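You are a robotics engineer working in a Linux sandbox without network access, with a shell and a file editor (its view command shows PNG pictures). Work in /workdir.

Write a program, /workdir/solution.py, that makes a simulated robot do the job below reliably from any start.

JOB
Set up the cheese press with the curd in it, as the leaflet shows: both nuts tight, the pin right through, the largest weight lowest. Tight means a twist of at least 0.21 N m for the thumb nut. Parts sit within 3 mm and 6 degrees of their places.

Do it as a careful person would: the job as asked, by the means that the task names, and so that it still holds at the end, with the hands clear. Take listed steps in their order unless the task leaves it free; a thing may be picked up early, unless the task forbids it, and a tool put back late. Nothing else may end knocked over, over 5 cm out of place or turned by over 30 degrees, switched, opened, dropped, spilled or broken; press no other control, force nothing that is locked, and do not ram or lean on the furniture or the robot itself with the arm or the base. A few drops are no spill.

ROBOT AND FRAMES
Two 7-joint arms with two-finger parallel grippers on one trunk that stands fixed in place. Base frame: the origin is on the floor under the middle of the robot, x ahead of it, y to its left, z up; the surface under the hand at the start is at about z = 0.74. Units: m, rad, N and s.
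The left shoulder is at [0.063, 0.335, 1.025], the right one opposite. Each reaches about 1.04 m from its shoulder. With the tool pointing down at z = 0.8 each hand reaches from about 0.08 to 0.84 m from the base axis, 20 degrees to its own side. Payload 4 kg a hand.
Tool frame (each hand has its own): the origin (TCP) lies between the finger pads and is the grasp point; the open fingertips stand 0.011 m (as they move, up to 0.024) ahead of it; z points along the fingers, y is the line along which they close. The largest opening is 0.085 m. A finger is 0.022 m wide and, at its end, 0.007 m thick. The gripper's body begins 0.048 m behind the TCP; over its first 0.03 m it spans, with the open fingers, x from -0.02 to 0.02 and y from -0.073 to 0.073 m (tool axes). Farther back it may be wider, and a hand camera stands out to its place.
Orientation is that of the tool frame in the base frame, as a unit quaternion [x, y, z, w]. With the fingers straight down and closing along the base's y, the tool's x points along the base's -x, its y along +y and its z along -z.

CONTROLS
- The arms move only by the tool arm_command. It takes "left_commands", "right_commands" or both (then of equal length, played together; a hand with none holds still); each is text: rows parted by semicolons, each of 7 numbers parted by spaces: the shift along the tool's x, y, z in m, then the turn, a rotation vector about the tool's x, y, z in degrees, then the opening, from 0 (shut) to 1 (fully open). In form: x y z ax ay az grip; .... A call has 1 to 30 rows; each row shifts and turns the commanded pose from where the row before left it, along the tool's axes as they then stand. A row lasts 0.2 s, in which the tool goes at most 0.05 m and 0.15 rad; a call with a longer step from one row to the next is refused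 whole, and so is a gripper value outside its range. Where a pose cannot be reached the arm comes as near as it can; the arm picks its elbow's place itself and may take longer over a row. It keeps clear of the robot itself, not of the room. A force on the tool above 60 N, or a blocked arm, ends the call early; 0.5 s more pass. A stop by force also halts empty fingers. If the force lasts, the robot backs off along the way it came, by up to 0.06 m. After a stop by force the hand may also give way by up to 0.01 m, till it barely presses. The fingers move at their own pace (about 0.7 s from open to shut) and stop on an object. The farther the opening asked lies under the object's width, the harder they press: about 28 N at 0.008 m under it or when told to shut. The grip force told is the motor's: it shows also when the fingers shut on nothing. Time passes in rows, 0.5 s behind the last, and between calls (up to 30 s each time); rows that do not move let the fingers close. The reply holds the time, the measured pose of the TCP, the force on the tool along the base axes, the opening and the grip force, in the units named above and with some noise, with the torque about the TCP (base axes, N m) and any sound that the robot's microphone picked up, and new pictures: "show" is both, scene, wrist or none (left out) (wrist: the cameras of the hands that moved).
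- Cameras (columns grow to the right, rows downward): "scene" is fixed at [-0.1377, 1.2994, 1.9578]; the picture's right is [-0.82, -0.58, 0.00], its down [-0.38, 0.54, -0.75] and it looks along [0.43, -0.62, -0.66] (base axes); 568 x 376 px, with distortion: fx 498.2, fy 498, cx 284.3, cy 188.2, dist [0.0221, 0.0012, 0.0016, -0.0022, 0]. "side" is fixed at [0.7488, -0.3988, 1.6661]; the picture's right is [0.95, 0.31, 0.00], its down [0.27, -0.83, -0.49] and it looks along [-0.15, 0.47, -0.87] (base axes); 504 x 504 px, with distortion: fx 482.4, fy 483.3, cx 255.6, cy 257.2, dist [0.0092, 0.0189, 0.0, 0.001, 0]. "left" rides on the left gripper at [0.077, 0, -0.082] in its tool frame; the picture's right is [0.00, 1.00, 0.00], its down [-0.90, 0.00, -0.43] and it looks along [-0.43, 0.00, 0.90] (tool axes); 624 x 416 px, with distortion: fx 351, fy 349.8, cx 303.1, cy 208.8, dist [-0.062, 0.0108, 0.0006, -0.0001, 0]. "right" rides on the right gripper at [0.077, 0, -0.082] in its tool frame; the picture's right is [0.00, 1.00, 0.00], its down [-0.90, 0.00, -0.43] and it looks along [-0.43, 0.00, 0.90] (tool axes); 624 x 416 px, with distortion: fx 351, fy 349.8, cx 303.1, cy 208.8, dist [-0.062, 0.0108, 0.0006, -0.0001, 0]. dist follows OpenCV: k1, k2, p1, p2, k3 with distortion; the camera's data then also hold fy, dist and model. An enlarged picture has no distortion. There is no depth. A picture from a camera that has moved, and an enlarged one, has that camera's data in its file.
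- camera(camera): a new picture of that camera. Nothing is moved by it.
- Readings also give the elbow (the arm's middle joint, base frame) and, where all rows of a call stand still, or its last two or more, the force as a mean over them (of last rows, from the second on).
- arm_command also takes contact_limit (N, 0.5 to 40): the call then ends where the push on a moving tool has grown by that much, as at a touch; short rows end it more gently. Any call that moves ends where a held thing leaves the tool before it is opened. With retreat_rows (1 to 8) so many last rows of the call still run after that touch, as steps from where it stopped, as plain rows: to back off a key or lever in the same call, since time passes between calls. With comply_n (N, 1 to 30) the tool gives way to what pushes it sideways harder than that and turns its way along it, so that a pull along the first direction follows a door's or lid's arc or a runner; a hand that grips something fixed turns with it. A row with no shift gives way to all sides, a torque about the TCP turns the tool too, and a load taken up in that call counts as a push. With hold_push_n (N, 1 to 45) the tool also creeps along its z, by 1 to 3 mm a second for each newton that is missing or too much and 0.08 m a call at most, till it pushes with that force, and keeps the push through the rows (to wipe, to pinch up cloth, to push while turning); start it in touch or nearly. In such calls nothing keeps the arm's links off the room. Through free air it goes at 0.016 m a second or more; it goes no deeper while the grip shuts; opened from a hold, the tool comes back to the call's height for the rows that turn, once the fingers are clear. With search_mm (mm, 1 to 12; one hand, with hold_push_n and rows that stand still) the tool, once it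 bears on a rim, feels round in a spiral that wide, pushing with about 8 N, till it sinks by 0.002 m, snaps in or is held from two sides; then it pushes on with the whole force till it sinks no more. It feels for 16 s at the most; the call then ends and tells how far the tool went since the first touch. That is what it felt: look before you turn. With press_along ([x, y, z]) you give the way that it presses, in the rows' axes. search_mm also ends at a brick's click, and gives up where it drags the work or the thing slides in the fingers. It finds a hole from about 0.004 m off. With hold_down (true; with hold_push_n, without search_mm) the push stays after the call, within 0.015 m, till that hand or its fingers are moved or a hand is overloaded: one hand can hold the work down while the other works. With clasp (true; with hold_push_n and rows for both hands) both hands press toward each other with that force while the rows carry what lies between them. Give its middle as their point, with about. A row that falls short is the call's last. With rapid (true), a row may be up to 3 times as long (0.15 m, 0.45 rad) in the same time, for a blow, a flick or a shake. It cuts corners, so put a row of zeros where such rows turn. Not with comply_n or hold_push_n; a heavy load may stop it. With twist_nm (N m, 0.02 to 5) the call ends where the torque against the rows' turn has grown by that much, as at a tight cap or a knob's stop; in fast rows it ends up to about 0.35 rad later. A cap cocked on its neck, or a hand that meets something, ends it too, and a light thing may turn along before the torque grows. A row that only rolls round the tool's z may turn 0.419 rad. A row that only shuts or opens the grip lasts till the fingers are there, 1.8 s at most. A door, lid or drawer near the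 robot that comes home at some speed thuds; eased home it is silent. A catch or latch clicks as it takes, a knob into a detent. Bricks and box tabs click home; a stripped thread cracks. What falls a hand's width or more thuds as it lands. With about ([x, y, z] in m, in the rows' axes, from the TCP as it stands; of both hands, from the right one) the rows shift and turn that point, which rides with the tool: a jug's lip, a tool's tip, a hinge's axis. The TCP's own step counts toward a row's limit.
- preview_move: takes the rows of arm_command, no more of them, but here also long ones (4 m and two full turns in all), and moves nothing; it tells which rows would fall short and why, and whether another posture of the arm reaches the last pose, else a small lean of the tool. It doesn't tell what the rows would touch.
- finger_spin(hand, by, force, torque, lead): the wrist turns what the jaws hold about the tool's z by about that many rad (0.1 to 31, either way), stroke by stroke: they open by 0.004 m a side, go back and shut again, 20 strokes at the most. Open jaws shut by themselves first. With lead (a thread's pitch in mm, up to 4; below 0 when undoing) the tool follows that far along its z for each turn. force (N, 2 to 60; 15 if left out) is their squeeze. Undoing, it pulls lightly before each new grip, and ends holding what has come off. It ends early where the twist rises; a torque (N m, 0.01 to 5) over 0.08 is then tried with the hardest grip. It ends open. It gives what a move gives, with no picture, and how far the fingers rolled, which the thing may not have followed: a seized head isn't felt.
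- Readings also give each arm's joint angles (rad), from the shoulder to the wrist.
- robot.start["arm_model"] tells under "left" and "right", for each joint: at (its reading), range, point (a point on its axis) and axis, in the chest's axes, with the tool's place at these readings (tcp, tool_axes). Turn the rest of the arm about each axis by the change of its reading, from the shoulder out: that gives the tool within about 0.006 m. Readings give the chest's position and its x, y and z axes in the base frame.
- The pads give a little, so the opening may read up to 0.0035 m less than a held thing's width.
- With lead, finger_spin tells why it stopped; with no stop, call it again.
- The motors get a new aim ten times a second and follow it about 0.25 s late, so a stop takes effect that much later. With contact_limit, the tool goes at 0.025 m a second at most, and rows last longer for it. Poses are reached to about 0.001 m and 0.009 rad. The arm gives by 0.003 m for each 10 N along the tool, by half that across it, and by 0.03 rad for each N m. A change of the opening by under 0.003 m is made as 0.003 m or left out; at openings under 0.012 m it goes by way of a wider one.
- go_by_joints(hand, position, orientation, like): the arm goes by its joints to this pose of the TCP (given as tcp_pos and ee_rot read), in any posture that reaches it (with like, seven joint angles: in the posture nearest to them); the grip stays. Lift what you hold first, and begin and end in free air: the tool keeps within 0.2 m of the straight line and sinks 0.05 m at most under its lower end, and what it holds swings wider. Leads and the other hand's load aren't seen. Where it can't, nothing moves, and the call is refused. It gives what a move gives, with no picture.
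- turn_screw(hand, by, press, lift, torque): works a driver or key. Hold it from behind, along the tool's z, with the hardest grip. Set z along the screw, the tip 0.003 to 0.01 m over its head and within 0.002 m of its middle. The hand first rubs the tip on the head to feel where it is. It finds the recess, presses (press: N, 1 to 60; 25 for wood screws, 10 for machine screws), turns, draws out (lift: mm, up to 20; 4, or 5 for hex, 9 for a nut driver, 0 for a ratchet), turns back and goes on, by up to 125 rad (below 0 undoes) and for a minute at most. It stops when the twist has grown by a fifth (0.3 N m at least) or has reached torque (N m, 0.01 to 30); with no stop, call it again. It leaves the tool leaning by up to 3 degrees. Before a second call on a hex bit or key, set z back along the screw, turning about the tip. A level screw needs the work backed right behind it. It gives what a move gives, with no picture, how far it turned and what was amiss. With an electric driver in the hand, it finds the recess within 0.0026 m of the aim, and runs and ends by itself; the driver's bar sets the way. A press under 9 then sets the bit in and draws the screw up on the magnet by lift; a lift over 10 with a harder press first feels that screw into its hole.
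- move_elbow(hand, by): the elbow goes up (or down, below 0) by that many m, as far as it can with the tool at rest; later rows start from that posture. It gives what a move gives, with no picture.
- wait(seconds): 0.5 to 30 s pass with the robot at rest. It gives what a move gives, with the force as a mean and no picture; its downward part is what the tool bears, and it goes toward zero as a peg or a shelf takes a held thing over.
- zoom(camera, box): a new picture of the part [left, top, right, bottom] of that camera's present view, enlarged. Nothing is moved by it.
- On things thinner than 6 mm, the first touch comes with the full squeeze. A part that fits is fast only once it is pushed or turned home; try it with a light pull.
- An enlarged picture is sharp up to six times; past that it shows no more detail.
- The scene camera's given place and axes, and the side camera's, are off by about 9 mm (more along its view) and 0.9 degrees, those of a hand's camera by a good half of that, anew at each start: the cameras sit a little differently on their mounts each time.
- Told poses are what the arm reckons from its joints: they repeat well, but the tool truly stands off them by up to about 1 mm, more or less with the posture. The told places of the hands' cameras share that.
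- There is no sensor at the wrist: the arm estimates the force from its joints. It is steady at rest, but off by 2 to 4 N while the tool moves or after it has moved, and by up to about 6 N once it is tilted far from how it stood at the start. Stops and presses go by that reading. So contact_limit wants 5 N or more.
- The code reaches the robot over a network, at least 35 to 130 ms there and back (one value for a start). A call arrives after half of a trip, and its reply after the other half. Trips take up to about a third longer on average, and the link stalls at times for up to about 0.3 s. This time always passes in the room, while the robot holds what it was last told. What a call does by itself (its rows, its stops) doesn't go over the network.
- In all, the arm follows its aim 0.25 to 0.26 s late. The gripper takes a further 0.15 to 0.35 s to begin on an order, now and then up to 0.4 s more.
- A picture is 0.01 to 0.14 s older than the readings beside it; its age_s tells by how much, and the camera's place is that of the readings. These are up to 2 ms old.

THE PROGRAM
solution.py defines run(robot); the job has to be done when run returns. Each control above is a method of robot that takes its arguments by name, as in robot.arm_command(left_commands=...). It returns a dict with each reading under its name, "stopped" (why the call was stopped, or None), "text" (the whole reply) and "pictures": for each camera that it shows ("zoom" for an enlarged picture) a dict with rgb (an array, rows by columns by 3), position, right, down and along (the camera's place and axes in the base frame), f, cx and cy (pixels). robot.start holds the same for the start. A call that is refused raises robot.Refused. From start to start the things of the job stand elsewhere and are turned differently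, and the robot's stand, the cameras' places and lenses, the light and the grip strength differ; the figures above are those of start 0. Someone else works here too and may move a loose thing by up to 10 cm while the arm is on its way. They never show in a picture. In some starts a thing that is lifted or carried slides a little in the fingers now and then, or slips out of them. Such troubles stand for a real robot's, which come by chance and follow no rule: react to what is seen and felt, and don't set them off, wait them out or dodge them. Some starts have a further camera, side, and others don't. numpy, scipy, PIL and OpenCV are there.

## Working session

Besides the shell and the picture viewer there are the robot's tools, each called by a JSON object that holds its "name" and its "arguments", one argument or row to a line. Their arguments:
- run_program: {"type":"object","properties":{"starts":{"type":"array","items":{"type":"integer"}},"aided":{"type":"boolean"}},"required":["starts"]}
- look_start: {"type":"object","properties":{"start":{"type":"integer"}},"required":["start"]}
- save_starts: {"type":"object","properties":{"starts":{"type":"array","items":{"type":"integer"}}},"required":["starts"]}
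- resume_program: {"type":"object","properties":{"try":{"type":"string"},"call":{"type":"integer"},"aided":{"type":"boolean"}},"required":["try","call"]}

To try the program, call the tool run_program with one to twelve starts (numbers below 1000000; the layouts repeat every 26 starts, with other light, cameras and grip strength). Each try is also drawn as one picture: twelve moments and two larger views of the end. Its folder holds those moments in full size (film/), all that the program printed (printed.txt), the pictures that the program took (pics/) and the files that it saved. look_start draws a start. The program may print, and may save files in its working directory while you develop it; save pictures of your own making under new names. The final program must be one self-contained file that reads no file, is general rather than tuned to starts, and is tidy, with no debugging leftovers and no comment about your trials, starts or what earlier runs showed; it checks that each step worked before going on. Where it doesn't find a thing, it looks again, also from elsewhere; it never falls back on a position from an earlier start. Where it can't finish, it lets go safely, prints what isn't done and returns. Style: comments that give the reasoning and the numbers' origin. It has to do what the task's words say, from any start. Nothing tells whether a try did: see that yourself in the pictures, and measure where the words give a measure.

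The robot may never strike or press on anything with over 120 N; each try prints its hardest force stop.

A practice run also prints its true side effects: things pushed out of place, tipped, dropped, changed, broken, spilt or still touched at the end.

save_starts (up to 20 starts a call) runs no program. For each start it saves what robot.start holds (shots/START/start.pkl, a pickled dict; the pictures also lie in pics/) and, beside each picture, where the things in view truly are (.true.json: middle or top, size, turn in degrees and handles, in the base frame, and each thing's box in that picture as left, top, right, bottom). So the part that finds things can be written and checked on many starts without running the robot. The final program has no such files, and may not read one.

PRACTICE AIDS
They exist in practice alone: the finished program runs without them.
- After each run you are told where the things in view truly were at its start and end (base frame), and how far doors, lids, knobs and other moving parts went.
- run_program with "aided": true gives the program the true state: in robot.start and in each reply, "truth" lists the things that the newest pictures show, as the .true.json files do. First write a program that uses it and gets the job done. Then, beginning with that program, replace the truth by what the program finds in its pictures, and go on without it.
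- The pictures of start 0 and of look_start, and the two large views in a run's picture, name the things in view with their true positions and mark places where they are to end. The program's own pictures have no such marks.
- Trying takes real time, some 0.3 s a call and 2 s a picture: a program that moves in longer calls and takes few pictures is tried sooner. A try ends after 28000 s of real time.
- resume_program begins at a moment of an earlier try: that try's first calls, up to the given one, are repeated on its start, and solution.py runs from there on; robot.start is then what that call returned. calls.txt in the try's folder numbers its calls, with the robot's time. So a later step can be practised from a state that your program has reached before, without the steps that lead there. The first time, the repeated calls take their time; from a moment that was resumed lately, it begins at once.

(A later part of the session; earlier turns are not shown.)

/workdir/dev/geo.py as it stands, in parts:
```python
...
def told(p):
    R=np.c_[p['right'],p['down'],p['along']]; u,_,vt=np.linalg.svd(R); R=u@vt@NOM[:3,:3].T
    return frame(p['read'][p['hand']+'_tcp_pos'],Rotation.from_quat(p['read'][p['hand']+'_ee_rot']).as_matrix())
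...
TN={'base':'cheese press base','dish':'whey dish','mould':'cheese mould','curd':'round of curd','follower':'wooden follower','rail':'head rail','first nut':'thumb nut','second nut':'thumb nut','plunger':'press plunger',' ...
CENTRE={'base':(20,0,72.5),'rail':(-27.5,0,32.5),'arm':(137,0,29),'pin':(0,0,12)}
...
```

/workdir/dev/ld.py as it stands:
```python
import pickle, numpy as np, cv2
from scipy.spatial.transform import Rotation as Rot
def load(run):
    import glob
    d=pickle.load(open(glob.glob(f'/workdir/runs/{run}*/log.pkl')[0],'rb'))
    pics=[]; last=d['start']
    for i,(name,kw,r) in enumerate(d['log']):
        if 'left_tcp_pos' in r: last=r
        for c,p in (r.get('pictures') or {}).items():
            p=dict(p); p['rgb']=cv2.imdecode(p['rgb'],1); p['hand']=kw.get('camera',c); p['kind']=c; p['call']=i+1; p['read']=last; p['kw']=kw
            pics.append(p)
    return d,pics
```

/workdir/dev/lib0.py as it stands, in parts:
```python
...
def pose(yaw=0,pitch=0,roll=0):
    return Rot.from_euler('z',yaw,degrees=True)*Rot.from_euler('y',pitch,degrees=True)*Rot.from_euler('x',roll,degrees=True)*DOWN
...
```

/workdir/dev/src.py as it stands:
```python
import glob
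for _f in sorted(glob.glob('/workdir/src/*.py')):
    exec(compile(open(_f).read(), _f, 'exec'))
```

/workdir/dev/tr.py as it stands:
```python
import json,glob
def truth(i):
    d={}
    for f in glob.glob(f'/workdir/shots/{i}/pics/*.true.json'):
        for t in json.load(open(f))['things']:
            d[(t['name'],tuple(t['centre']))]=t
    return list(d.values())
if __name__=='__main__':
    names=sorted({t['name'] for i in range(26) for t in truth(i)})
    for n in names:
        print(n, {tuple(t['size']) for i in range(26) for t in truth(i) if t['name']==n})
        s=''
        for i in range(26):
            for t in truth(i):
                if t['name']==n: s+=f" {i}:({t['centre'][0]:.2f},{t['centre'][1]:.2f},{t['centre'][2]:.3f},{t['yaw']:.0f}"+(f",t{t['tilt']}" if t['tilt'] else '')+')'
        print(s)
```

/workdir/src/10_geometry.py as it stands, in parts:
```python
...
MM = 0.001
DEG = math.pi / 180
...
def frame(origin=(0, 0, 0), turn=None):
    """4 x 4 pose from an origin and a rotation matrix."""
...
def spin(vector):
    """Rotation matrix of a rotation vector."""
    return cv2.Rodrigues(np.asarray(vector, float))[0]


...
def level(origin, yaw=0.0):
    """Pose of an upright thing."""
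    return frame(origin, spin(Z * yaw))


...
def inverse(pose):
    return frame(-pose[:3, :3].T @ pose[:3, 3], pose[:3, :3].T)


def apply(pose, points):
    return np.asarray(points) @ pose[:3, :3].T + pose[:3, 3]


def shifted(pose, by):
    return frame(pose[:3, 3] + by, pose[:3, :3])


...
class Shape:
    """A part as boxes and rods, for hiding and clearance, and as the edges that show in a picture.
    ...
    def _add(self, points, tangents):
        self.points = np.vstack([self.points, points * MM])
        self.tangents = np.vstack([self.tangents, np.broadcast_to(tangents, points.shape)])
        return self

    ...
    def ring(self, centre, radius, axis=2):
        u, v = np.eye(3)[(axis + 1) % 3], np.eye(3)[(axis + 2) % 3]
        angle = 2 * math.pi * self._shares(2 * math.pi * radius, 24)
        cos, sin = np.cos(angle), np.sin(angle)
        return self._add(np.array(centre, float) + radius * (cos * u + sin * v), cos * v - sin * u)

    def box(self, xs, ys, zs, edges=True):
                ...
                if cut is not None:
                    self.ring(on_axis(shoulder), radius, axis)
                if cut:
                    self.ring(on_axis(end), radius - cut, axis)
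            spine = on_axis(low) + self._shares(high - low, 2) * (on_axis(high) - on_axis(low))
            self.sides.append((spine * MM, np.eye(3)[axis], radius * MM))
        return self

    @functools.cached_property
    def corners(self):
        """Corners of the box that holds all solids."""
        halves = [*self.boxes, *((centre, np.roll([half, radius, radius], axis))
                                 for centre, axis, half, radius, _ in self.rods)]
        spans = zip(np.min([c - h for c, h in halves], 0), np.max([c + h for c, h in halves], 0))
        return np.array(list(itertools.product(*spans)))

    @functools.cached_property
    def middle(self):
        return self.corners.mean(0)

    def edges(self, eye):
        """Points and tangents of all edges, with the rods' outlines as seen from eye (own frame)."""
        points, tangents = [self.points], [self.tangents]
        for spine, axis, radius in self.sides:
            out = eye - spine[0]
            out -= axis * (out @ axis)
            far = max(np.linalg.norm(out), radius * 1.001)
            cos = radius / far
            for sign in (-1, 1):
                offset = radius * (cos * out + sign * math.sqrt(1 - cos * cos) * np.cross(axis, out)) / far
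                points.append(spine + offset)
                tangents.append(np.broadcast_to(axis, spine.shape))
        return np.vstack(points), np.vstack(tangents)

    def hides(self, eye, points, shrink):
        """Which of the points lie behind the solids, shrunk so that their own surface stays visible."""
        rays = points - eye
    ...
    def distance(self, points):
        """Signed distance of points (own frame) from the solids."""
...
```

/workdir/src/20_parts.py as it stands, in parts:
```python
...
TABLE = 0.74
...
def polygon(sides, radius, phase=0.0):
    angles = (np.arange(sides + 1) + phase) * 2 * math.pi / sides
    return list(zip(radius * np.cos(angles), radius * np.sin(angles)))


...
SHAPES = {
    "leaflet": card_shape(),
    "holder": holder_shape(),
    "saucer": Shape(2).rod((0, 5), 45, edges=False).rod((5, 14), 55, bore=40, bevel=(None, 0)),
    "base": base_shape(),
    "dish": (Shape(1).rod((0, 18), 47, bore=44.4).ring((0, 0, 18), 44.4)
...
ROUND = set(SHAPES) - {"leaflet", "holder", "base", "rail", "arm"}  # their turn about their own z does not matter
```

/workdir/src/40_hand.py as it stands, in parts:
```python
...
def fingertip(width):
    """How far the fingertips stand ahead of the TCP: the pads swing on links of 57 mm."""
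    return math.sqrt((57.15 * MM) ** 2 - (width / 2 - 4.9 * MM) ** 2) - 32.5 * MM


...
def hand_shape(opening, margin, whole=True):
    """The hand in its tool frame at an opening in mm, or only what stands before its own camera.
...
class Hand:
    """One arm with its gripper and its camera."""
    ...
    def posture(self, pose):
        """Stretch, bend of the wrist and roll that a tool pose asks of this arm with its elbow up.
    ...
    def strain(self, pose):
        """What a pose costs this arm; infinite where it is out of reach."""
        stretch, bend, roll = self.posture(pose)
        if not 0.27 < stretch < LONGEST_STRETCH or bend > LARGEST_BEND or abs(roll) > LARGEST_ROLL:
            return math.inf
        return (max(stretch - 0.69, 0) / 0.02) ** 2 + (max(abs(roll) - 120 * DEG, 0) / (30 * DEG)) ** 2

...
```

View /workdir/dev/s7.png

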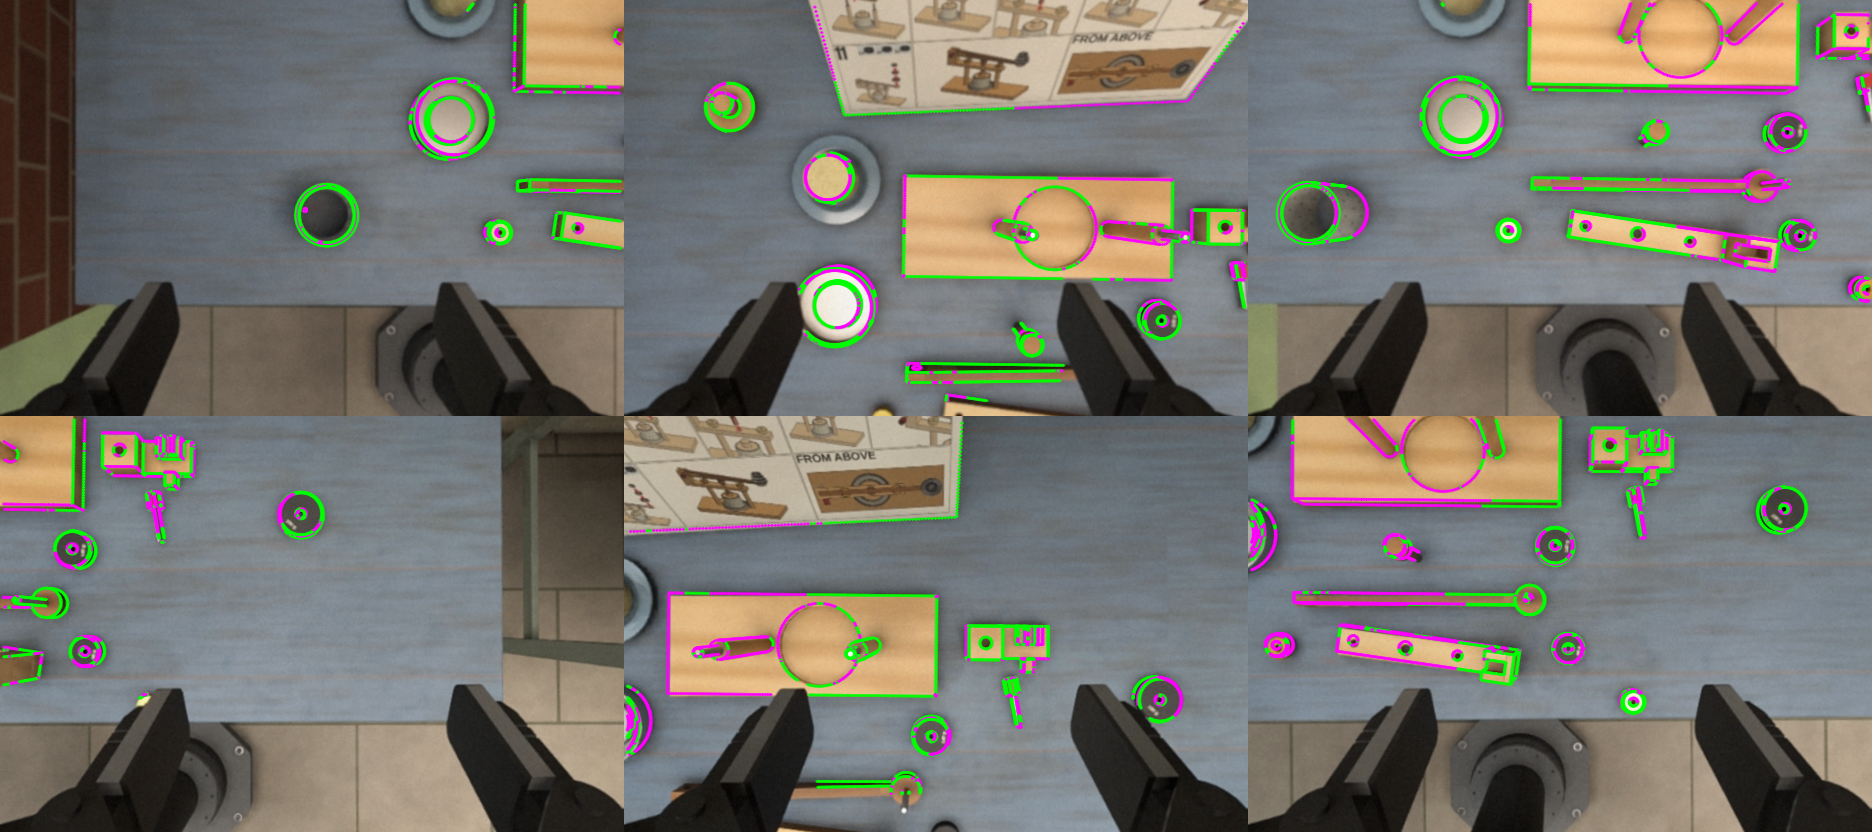

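```bash
cd /workdir
python - <<'E'
s=open('src/10_geometry.py').read()
a=s.index('    @functools.cached_property\n    def corners'); b=s.index('    def edges(self, eye):')
s=s[:a]+'''    @functools.cached_property
    def wires(self):
        """Points along the edges of all solids, for telling how near they come to another shape."""
        wire = Shape(4)
        for centre, half in self.boxes:
            spans = np.c_[centre - half, centre + half] / MM
            wire.box(*spans)._add(np.array(list(itertools.product(*spans))), X)
        for centre, axis, half, radius, _ in self.rods:
            for along in np.linspace(-half, half, 2 + int(half / (5 * MM))):
                wire.ring((centre + along * np.eye(3)[axis]) / MM, radius / MM, axis)
        return wire.points

    @functools.cached_property
    def middle(self):
        return (self.wires.max(0) + self.wires.min(0)) / 2

    @functools.cached_property
    def half(self):
        return self.wires.max(0) - self.middle

'''+s[b:]
s+='''

def clearance(shape, pose, others, enough):
    """How near a shape comes to other things, pairs of shape and pose; no more than enough is told."""
    least = enough
    for other, place in others:
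        relative = inverse(place) @ pose
        apart = np.abs(apply(relative, shape.middle) - other.middle) - np.abs(relative[:3, :3]) @ shape.half - other.half
        if apart.max() < enough:
            for a, b, into in ((shape, other, relative), (other, shape, inverse(relative))):
                points = apply(into, a.wires)
                points = points[(np.abs(points - b.middle) < b.half + enough).all(1)]
                if len(points):
                    least = min(least, b.distance(points).min())
    return least
'''
open('src/10_geometry.py','w').write(s)
s=open('src/20_parts.py').read()
s+='''

class Part:
    """Where a part belongs and how it is held. Lengths are given in millimetres and kept in metres.

    on, seat  the thing that locates it, and its origin's place in that thing's frame
    depth     how far it slides along its way in from the first possible touch to its seat
    marks     the points of that thing which have to be seen for aiming
    width     its size between the pads, which close along its y
    spots     where it may be pinched, the best first
    dip       how far below a spot the fingertips may reach
    lean      how far the tool may lean about the closing line, in degrees
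    """

    def __init__(self, on, seat, depth, marks, width, spots, dip, lean=45, play=8, turn=None, way=-Z, down=-Z):
        self.on, self.seat, self.lean = on, frame(np.array(seat) * MM, turn), lean * DEG
        self.depth, self.width, self.dip = depth * MM, width * MM, dip * MM
        self.marks, self.spots = np.array(marks) * MM, np.array(spots) * MM
        self.opening = min(width + 2 * play, 85) * MM
        self.way, self.down = way, down  # in its own frame


def circle(radius, z, x=0):
    return [(x + u, v, z) for u, v in polygon(8, radius)[:-1]]


def nut(x):
    return Part("base", (x, 0, 129), 16, circle(4, 145, x), 27.4, [(0, 0, 9.4)], 7, lean=35, play=6)


def weight(radius, below):
    return Part("arm", (267.5, 0, 12 + below), 46 - below, circle(4, 58, 267.5), 2 * radius, [(0, 0, 6)], 3.7)


# In the leaflet's order.
PARTS = {
    # The dish is wider than the jaws open, so it is taken by its wall.
    "dish": Part("base", (0, 0, 15), 5, circle(49.5, 20), 4, [(0, 45, 14)], 6, lean=20, play=5),
    "mould": Part("dish", (0, 0, 4), 5, circle(29.3, 9), 67, [(0, 0, 42)], 14, play=9),
    "curd": Part("mould", (0, 0, 5), 53, circle(31, 58), 56, [(0, 0, 34)], 6, lean=25),
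    "follower": Part("mould", (0, 0, 47), 11, circle(31, 58), 26, [(0, 0, 20)], 6),
    # The fork puts the rail's centre of mass near x = -56.
    "rail": Part("base", (0, 0, 115), 30, circle(4, 145, -64) + circle(4, 145, 64), 32,
                 [(-48, 0, 7), (-32, 0, 7), (-64, 0, 7)], 4.7),
    "first nut": nut(-64),
    "second nut": nut(64),
    "plunger": Part("rail", (0, 0, -21), 35, circle(7.8, 14), 24, [(0, 0, 55)], 11, lean=55),
    "arm": Part("rail", (-117.3, 0, 41), 24, [(x, y, 65) for x in (-129, -106) for y in (-7, 7)], 12,
                [(80, 0, 10), (100, 0, 10), (60, 0, 10)], 7.5),
    # The pin goes in from the side with the label. The pads stay behind the face of its head.
    "pin": Part("rail", (-117.3, -16, 53), 42, [(x, y, 65) for x in (-137, -106) for y in (-16, 16)], 15,
                [(0, 0, -13.5), (0, 0, -18)], 5.3, play=6, turn=np.c_[-Z, -X, Y], way=Z, down=X),
    "large weight": weight(27, 0),
    "middle weight": weight(22.5, 12),
    "small weight": weight(18.5, 24),
}
'''
open('src/20_parts.py','w').write(s)
E
cat > src/50_plan.py <<'E'
# ---------------------------------------------------------------- choosing a grip

TABLE_TOP = (Shape().box((300, 1200), (-750, 750), (-30, 0), edges=False), level(Z * TABLE))
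OVER_POSTS = TABLE + 0.17  # a carried part passes over the studs with its underside at this height

Grip = collections.namedtuple("Grip", "hand held take put cost")  # held is the part's pose in the tool frame


def pinch(part, spot, lean, flipped, downs):
    """The tool's pose in the part's frame, as deep as the fingertips may go.

    downs holds pairs of a direction in the part's frame and how far the fingertips may pass the spot that way.
    """
    along = spin(Y * lean) @ part.down
    across = np.cross(Y, along)
    # A leaning pad is moved sideways so that its lower corner, which reaches deepest, covers the spot.
    aside = -np.clip(across @ downs[-1][0] * 14 * MM, -6 * MM, 6 * MM) if part.down[2] else 0
    past = min(12 * MM, *((dip - aside * (across @ down) - 11 * MM * abs(across @ down)) / max(along @ down, 0.3)
                          for down, dip in downs))
    sign = -1 if flipped else 1
    origin = spot + (past - fingertip(part.width)) * along + aside * across
    return frame(origin, np.c_[sign * across, sign * Y, along])


def alike(name, pose):
    """Poses of a part that cannot be told from this one; for a lying round part, those with y level."""
    if name not in ROUND:
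        return [pose]
    if abs(pose[2, 2]) > 0.9:
        return [pose @ level(0, turn) for turn in np.arange(24) * 15 * DEG]
    return [pose @ level(0, math.atan2(-pose[2, 1], -pose[2, 0]) + turn) for turn in (0, math.pi)]


def crowding(tool, opening, others):
    """What it costs to bring the open hand to a pose from above; infinite where it would touch something."""
    shape = hand_shape(round(opening / MM), 2)
    if clearance(shape, tool, others, 2 * MM) < 1.2 * MM:
        return math.inf
    # Lifted a little, the hand is clear of what lies under it and only its neighbours count.
    return 3 * (1 - clearance(shape, shifted(tool, 8 * MM * Z), others, 7 * MM) / (7 * MM)) ** 2


def best_grip(hands, name, start, goals, others, seated=True, limit=math.inf):
    """The hand and grip that take a part from where it lies to one of some poses at the least cost."""
    part, shape = PARTS[name], SHAPES[name]
    starts = alike(name, start)
    floor = apply(start, shape.wires)[:, 2].min()
    leans = np.arange(-90, 91, 7.5) * DEG
    options = []
    for (rank, spot), lean, flipped in itertools.product(enumerate(part.spots), leans, (False, True)):
        if abs(lean) > part.lean or (flipped and name in ROUND and part.down[2] and not spot[1]):
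            continue
        # A lying part has its own down, which limits the fingertips as well.
        for group in [starts] if abs(start[2, 2]) > 0.9 else [[pose] for pose in starts]:
            downs = [(-group[0][2, :3], apply(group[0], spot)[2] - floor - 2.3 * MM), (part.down, part.dip)]
            tool = pinch(part, spot, lean, flipped, downs)
            for hand in hands:
                ends = [[(pose, *effort(hand, pose @ tool, rise(pose))) for pose in poses] for poses, rise in (
                    (group, lambda pose: 0.07 * Z), (goals, lambda pose: way_out(part, pose, seated)))]
                takes, puts = ([end for end in side if end[1] < math.inf] for side in ends)
                for (take, take_cost, take_roll), (put, put_cost, put_roll) in itertools.product(takes, puts):
                    cost = take_cost + put_cost + 0.4 * rank + 0.25 * (take_roll - put_roll) ** 2
                    options.append((cost, hand, tool, take, put))

    known = {}

    def crowded(pose, tool, back=0 * Z):
        key = (id(pose), id(tool), back.any())
        if key not in known:
            known[key] = crowding(shifted(pose @ tool, back), part.opening, [*others, (shape, shifted(pose, back))])
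        return known[key]

    best = Grip(None, None, None, None, limit)
    for cost, hand, tool, take, put in sorted(options, key=lambda option: option[0]):
        if cost >= best.cost:
            break
        cost += crowded(take, tool)
        if cost < best.cost:
            cost += crowded(put, tool, -put[:3, :3] @ part.way * part.early * seated)
        if cost < best.cost:
            best = Grip(hand, inverse(tool), take, put, cost)
    return best


def way_out(part, pose, seated):
    """The shift from a part's place to the farthest point of its way there."""
    if not seated:
        return 0.07 * Z
    back = -pose[:3, :3] @ part.way * (part.depth + 0.01)
    return back + Z * max(OVER_POSTS - pose[2, 3] - back[2], 0.015)


def effort(hand, tool, rise):
    """What a tool pose and the way to it cost an arm, and the roll that it asks."""
    if tool[2, 2] > -math.cos(56 * DEG):
        return math.inf, 0
    # With the camera on the upper side it looks down on the work and stays clear of the table.
    lean = math.acos(min(1.0, -tool[2, 2])) * (1 if tool[2, 0] > -0.01 else 1.4)
    cost = (lean / (20 * DEG)) ** 2 + max(hand.strain(tool), hand.strain(shifted(tool, rise)))
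    return cost, hand.posture(tool)[2]
E
python - <<'E'
s=open('/workdir/src/20_parts.py').read()
s=s.replace('''    lean      how far the tool may lean about the closing line, in degrees
''','''    lean      how far the tool may lean about the closing line, in degrees
    play      the room between it and each open pad
    early     how far short of its seat the fingers let go
''')
s=s.replace('''dip, lean=45, play=8, turn=None, way=-Z, down=-Z):''','''dip, lean=45, play=8, early=0,
                 turn=None, way=-Z, down=-Z):''')
s=s.replace("self.depth, self.width, self.dip = depth * MM, width * MM, dip * MM","self.depth, self.width, self.dip, self.early = depth * MM, width * MM, dip * MM, early * MM")
s=s.replace("[(0, 0, 34)], 6, lean=25),","[(0, 0, 34)], 6, lean=25, early=27),")
open('/workdir/src/20_parts.py','w').write(s)
E
cat > dev/t_plan.py <<'E'
exec(open('/workdir/dev/geo.py').read())
import time,sys
def layout(i):
    W={}; tr=sorted(truth(i),key=lambda t:-t['centre'][1]); nuts=['first nut','second nut']
    for t in tr:
        n=[k for k,v in TN.items() if v==t['name']][0]
        if 'nut' in n: n=nuts.pop(0)
        R=spin(Z*t['yaw']*DEG)
        if n=='pin':
            R=R@spin(X*t['tilt']*DEG)@np.c_[-Z,-X,Y]; W[n]=frame(np.array(t['centre'])-R@[0,0,.012],R)
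            W[n][2,3]+=max(0,TABLE-apply(W[n],SHAPES[n].wires)[:,2].min())
        else:
            c=np.array(CENTRE.get(n,(0,0,0)))*MM*[1,1,0]; W[n]=frame(np.r_[t['centre'][:2],TABLE+.005*(n=='curd')]-R@c,R)
    return W
class R: pass
if __name__=='__main__':
  for i in map(int,sys.argv[1:]) if len(sys.argv)>1 else range(26):
    r=R(); r.start=pickle.load(open(f'/workdir/shots/{i}/start.pkl','rb')); H=[Hand(r,s) for s in ('left','right')]
    W=layout(i); o=f'{i:2d}'; t0=time.time()
    for n,p in PARTS.items():
        seat=W[p.on]@p.seat
        g=best_grip(H,n,W[n],alike(n,seat),[TABLE_TOP]+[(SHAPES[k],v) for k,v in W.items() if k!=n])
        if g.hand: T=g.put@inverse(g.held); o+=f" {n[:3]} {g.hand.side[0].upper()}{math.acos(min(1,-T[2,2]))/DEG*np.sign(T[2,0]+.01):3.0f} {g.cost:4.1f}"
        else: o+=f" {n[:3]} ---------"
        W[n]=seat
    print(o,'%.0fs'%(time.time()-t0),flush=True)
E
(python dev/t_plan.py 0 1 2 3 4 5 6 7 8 9 10 11 12 > /tmp/p1 & python dev/t_plan.py 13 14 15 16 17 18 19 20 21 22 23 24 25 > /tmp/p2; wait); cat /tmp/p1 /tmp/p2
```

```text
 0 dis L  0  0.6 mou L  8  0.5 cur L 15  1.2 fol L  8  0.3 rai L  0  0.4 fir L  0  0.2 sec L 15  1.3 plu L  8  0.7 arm L  8  0.4 pin --------- lar R 30  5.8 mid L 30  4.5 sma L 30  4.5 3s
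 1 dis L  0  0.7 mou L  8  1.3 cur L 15  1.2 fol L 23  2.6 rai L  8  0.6 fir L  8  0.5 sec R  8  0.5 plu L 15  1.1 arm L 15  1.5 pin R 23  3.0 lar R  8  0.3 mid R  8  0.3 sma R  8  0.3 3s
 2 dis L  0  0.6 mou L  8  0.4 cur L  8  0.4 fol L 23  4.3 rai L -8  2.5 fir L  0  0.3 sec R  8  0.6 plu R 23  2.6 arm L  8  1.0 pin R 23  7.9 lar R  8  0.3 mid R  8  0.3 sma R  8  0.3 3s
 3 dis L  0  0.6 mou L  8  1.7 cur L  8  1.1 fol L  8  0.7 rai R 38  8.7 fir L  8  1.2 sec L  8  0.5 plu L 23  2.5 arm R 38  8.9 pin --------- lar R 15  1.1 mid R 15  1.1 sma R 15  1.1 3s
 4 dis L  8  1.2 mou L  0  0.0 cur L  0  0.0 fol L 15  1.2 rai L  0  0.0 fir L  0  0.2 sec L  0  0.3 plu L 15  1.1 arm L  0  0.0 pin L 23  2.9 lar R 15  1.1 mid R 15  1.1 sma R 15  1.1 4s
 5 dis L  8  1.2 mou L  8  0.3 cur L  8  0.3 fol L  0  0.3 rai L  0  2.3 fir L  0  0.2 sec R  0  0.3 plu L  8  0.3 arm L  0  0.0 pin --------- lar R  0  0.1 mid R  0  0.1 sma R  0  0.1 4s
 6 dis L  0  0.6 mou L  0  0.2 cur L  8  0.3 fol L  0  0.1 rai L  0  0.8 fir L  0  0.2 sec L  8  0.5 plu L 15  1.9 arm L  0  0.1 pin L 15  2.6 lar R  8  0.7 mid R  8  0.7 sma R  8  0.7 3s
 7 dis L  8  1.3 mou --------- cur L 15  1.2 fol L 23  2.7 rai R 15  2.9 fir R 15  1.3 sec L  8  0.5 plu L 15  1.1 arm L 23  8.4 pin --------- lar R 30  5.1 mid L  8  0.3 sma L  8  0.3 3s
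 8 dis L  0  1.1 mou --------- cur L 15  1.2 fol L 15  1.4 rai L -8  5.6 fir L 15  1.3 sec L 15  1.3 plu L 15  1.1 arm L 23  5.4 pin --------- lar R 23  2.5 mid R 23  2.5 sma R 23  2.5 5s
 9 dis L  0  0.6 mou L  0  0.0 cur L  8  0.3 fol L 15  1.2 rai L  0  2.2 fir L  0  0.2 sec L  8  0.5 plu L  0  0.2 arm L  0  0.0 pin L  8  0.7 lar R 15  1.5 mid L 15  1.4 sma L 15  1.4 3s
10 dis L  8  1.2 mou L  8  2.7 cur L 15  1.1 fol L 15  2.1 rai L -8  4.3 fir L  8  0.8 sec L 15  1.3 plu L 15  1.1 arm L 15  2.9 pin --------- lar R 23  2.6 mid R 23  2.6 sma R 23  2.6 4s
11 dis L  0  0.6 mou L  8  0.3 cur L  8  0.3 fol L 15  1.1 rai L  0  0.0 fir L  0  0.2 sec R  0  0.2 plu R  0  0.2 arm L  0  0.0 pin R  8  0.7 lar R  0  0.0 mid R  0  0.0 sma R  0  0.0 2s
12 dis L  0  0.7 mou --------- cur L  8  0.3 fol L  8  0.3 rai L  0  0.0 fir L  0  0.2 sec R  8  0.5 plu L 15  2.3 arm L  8  0.3 pin R 23  8.0 lar R  8  0.3 mid R  8  0.3 sma R  8  0.3 3s
13 dis L  0  1.1 mou L  8  3.1 cur L 15  2.2 fol L 15  1.1 rai L 15  5.7 fir L 15  1.3 sec L 15  1.3 plu L 23  4.0 arm L 23  5.0 pin --------- lar R 23  2.5 mid R 23  2.5 sma R 23  2.5 3s
14 dis L  0  0.6 mou L  8  0.5 cur L  0  0.1 fol L  0  0.0 rai L  0  0.0 fir L  0  0.2 sec L  0  0.2 plu L  0  0.0 arm L  0  0.0 pin --------- lar R  8  0.3 mid L  8  0.3 sma R  8  0.3 4s
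15 dis L  0  0.6 mou L  0  0.0 cur L  0  0.0 fol L  0  0.0 rai L  0  0.0 fir L  0  0.2 sec R  0  0.2 plu L  0  0.1 arm L  0  0.0 pin L 38  7.7 lar R  0  0.0 mid R  0  0.0 sma R  0  0.0 4s
16 dis L  0  0.6 mou L  0  0.0 cur L  0  0.0 fol L  0  0.0 rai L  0  1.7 fir R  0  0.2 sec R  0  0.2 plu R 15  1.1 arm L  0  0.0 pin R  0  0.5 lar R  0  0.0 mid R  0  0.0 sma R  0  0.0 3s
17 dis R 15  2.0 mou --------- cur L 23  3.1 fol L 23  2.8 rai L 23  2.8 fir L 15  1.5 sec R  8  1.2 plu R 15  1.2 arm L 23  4.2 pin --------- lar R 15  1.1 mid R 15  1.1 sma R 15  1.1 5s
18 dis L  0  0.6 mou L  0  0.0 cur L  0  0.0 fol L  0  0.0 rai L  0  0.0 fir L  0  0.2 sec R  0  0.2 plu R  8  0.3 arm R  0  0.0 pin R  0  0.7 lar R  0  0.0 mid R  0  0.0 sma R  0  0.0 3s
19 dis L  0  0.6 mou L  0  0.0 cur L  0  0.0 fol L  0  0.2 rai L  0  0.0 fir L  0  0.2 sec R  0  0.2 plu L  8  0.3 arm L  0  0.0 pin --------- lar R  0  0.0 mid R  0  0.0 sma R  0  0.0 3s
20 dis L  8  1.3 mou --------- cur L 15  1.2 fol L 15  1.1 rai L 15  4.7 fir L  8  1.0 sec L 15  1.4 plu L 23  2.9 arm L 23  3.3 pin L 30  4.9 lar R 23  2.5 mid R 23  2.5 sma R 23  2.5 5s
21 dis L  0  0.6 mou L  8  1.4 cur L  8  0.9 fol L  8  0.6 rai L -8  4.8 fir L  8  1.0 sec L  8  0.8 plu L 15  1.1 arm L 30  7.6 pin --------- lar R 15  1.1 mid R 15  1.1 sma R 15  1.1 3s
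22 dis L  0  0.6 mou L  8  0.3 cur L  8  0.3 fol L 23  3.5 rai L  0  0.0 fir L  0  0.2 sec L 15  1.3 plu L  8  0.3 arm L  0  2.3 pin --------- lar R 23  4.3 mid R 23  4.3 sma R 23  4.3 2s
23 dis R  0  0.6 mou L  8  0.3 cur L  8  0.3 fol L  8  0.3 rai L  0  0.0 fir L  0  0.2 sec R  0  0.2 plu R  8  0.3 arm L  8  0.3 pin R 45 10.6 lar R  0  0.0 mid R  0  0.0 sma R  0  0.0 3s
24 dis L 15  1.9 mou --------- cur L 23  3.0 fol L 23  2.7 rai L 30  9.2 fir R 23  3.1 sec L 15  1.3 plu R 23  2.5 arm L 30 10.0 pin --------- lar R 30  4.5 mid L  8  0.4 sma L 30  4.5 2s
25 dis L  0  0.6 mou L  0  0.0 cur L  0  0.0 fol L  0  0.0 rai L  0  2.1 fir L  0  0.2 sec L  0  0.2 plu L  0  0.0 arm L  0  0.0 pin --------- lar R  8  0.3 mid R  8  0.3 sma R  8  0.3 3s
```

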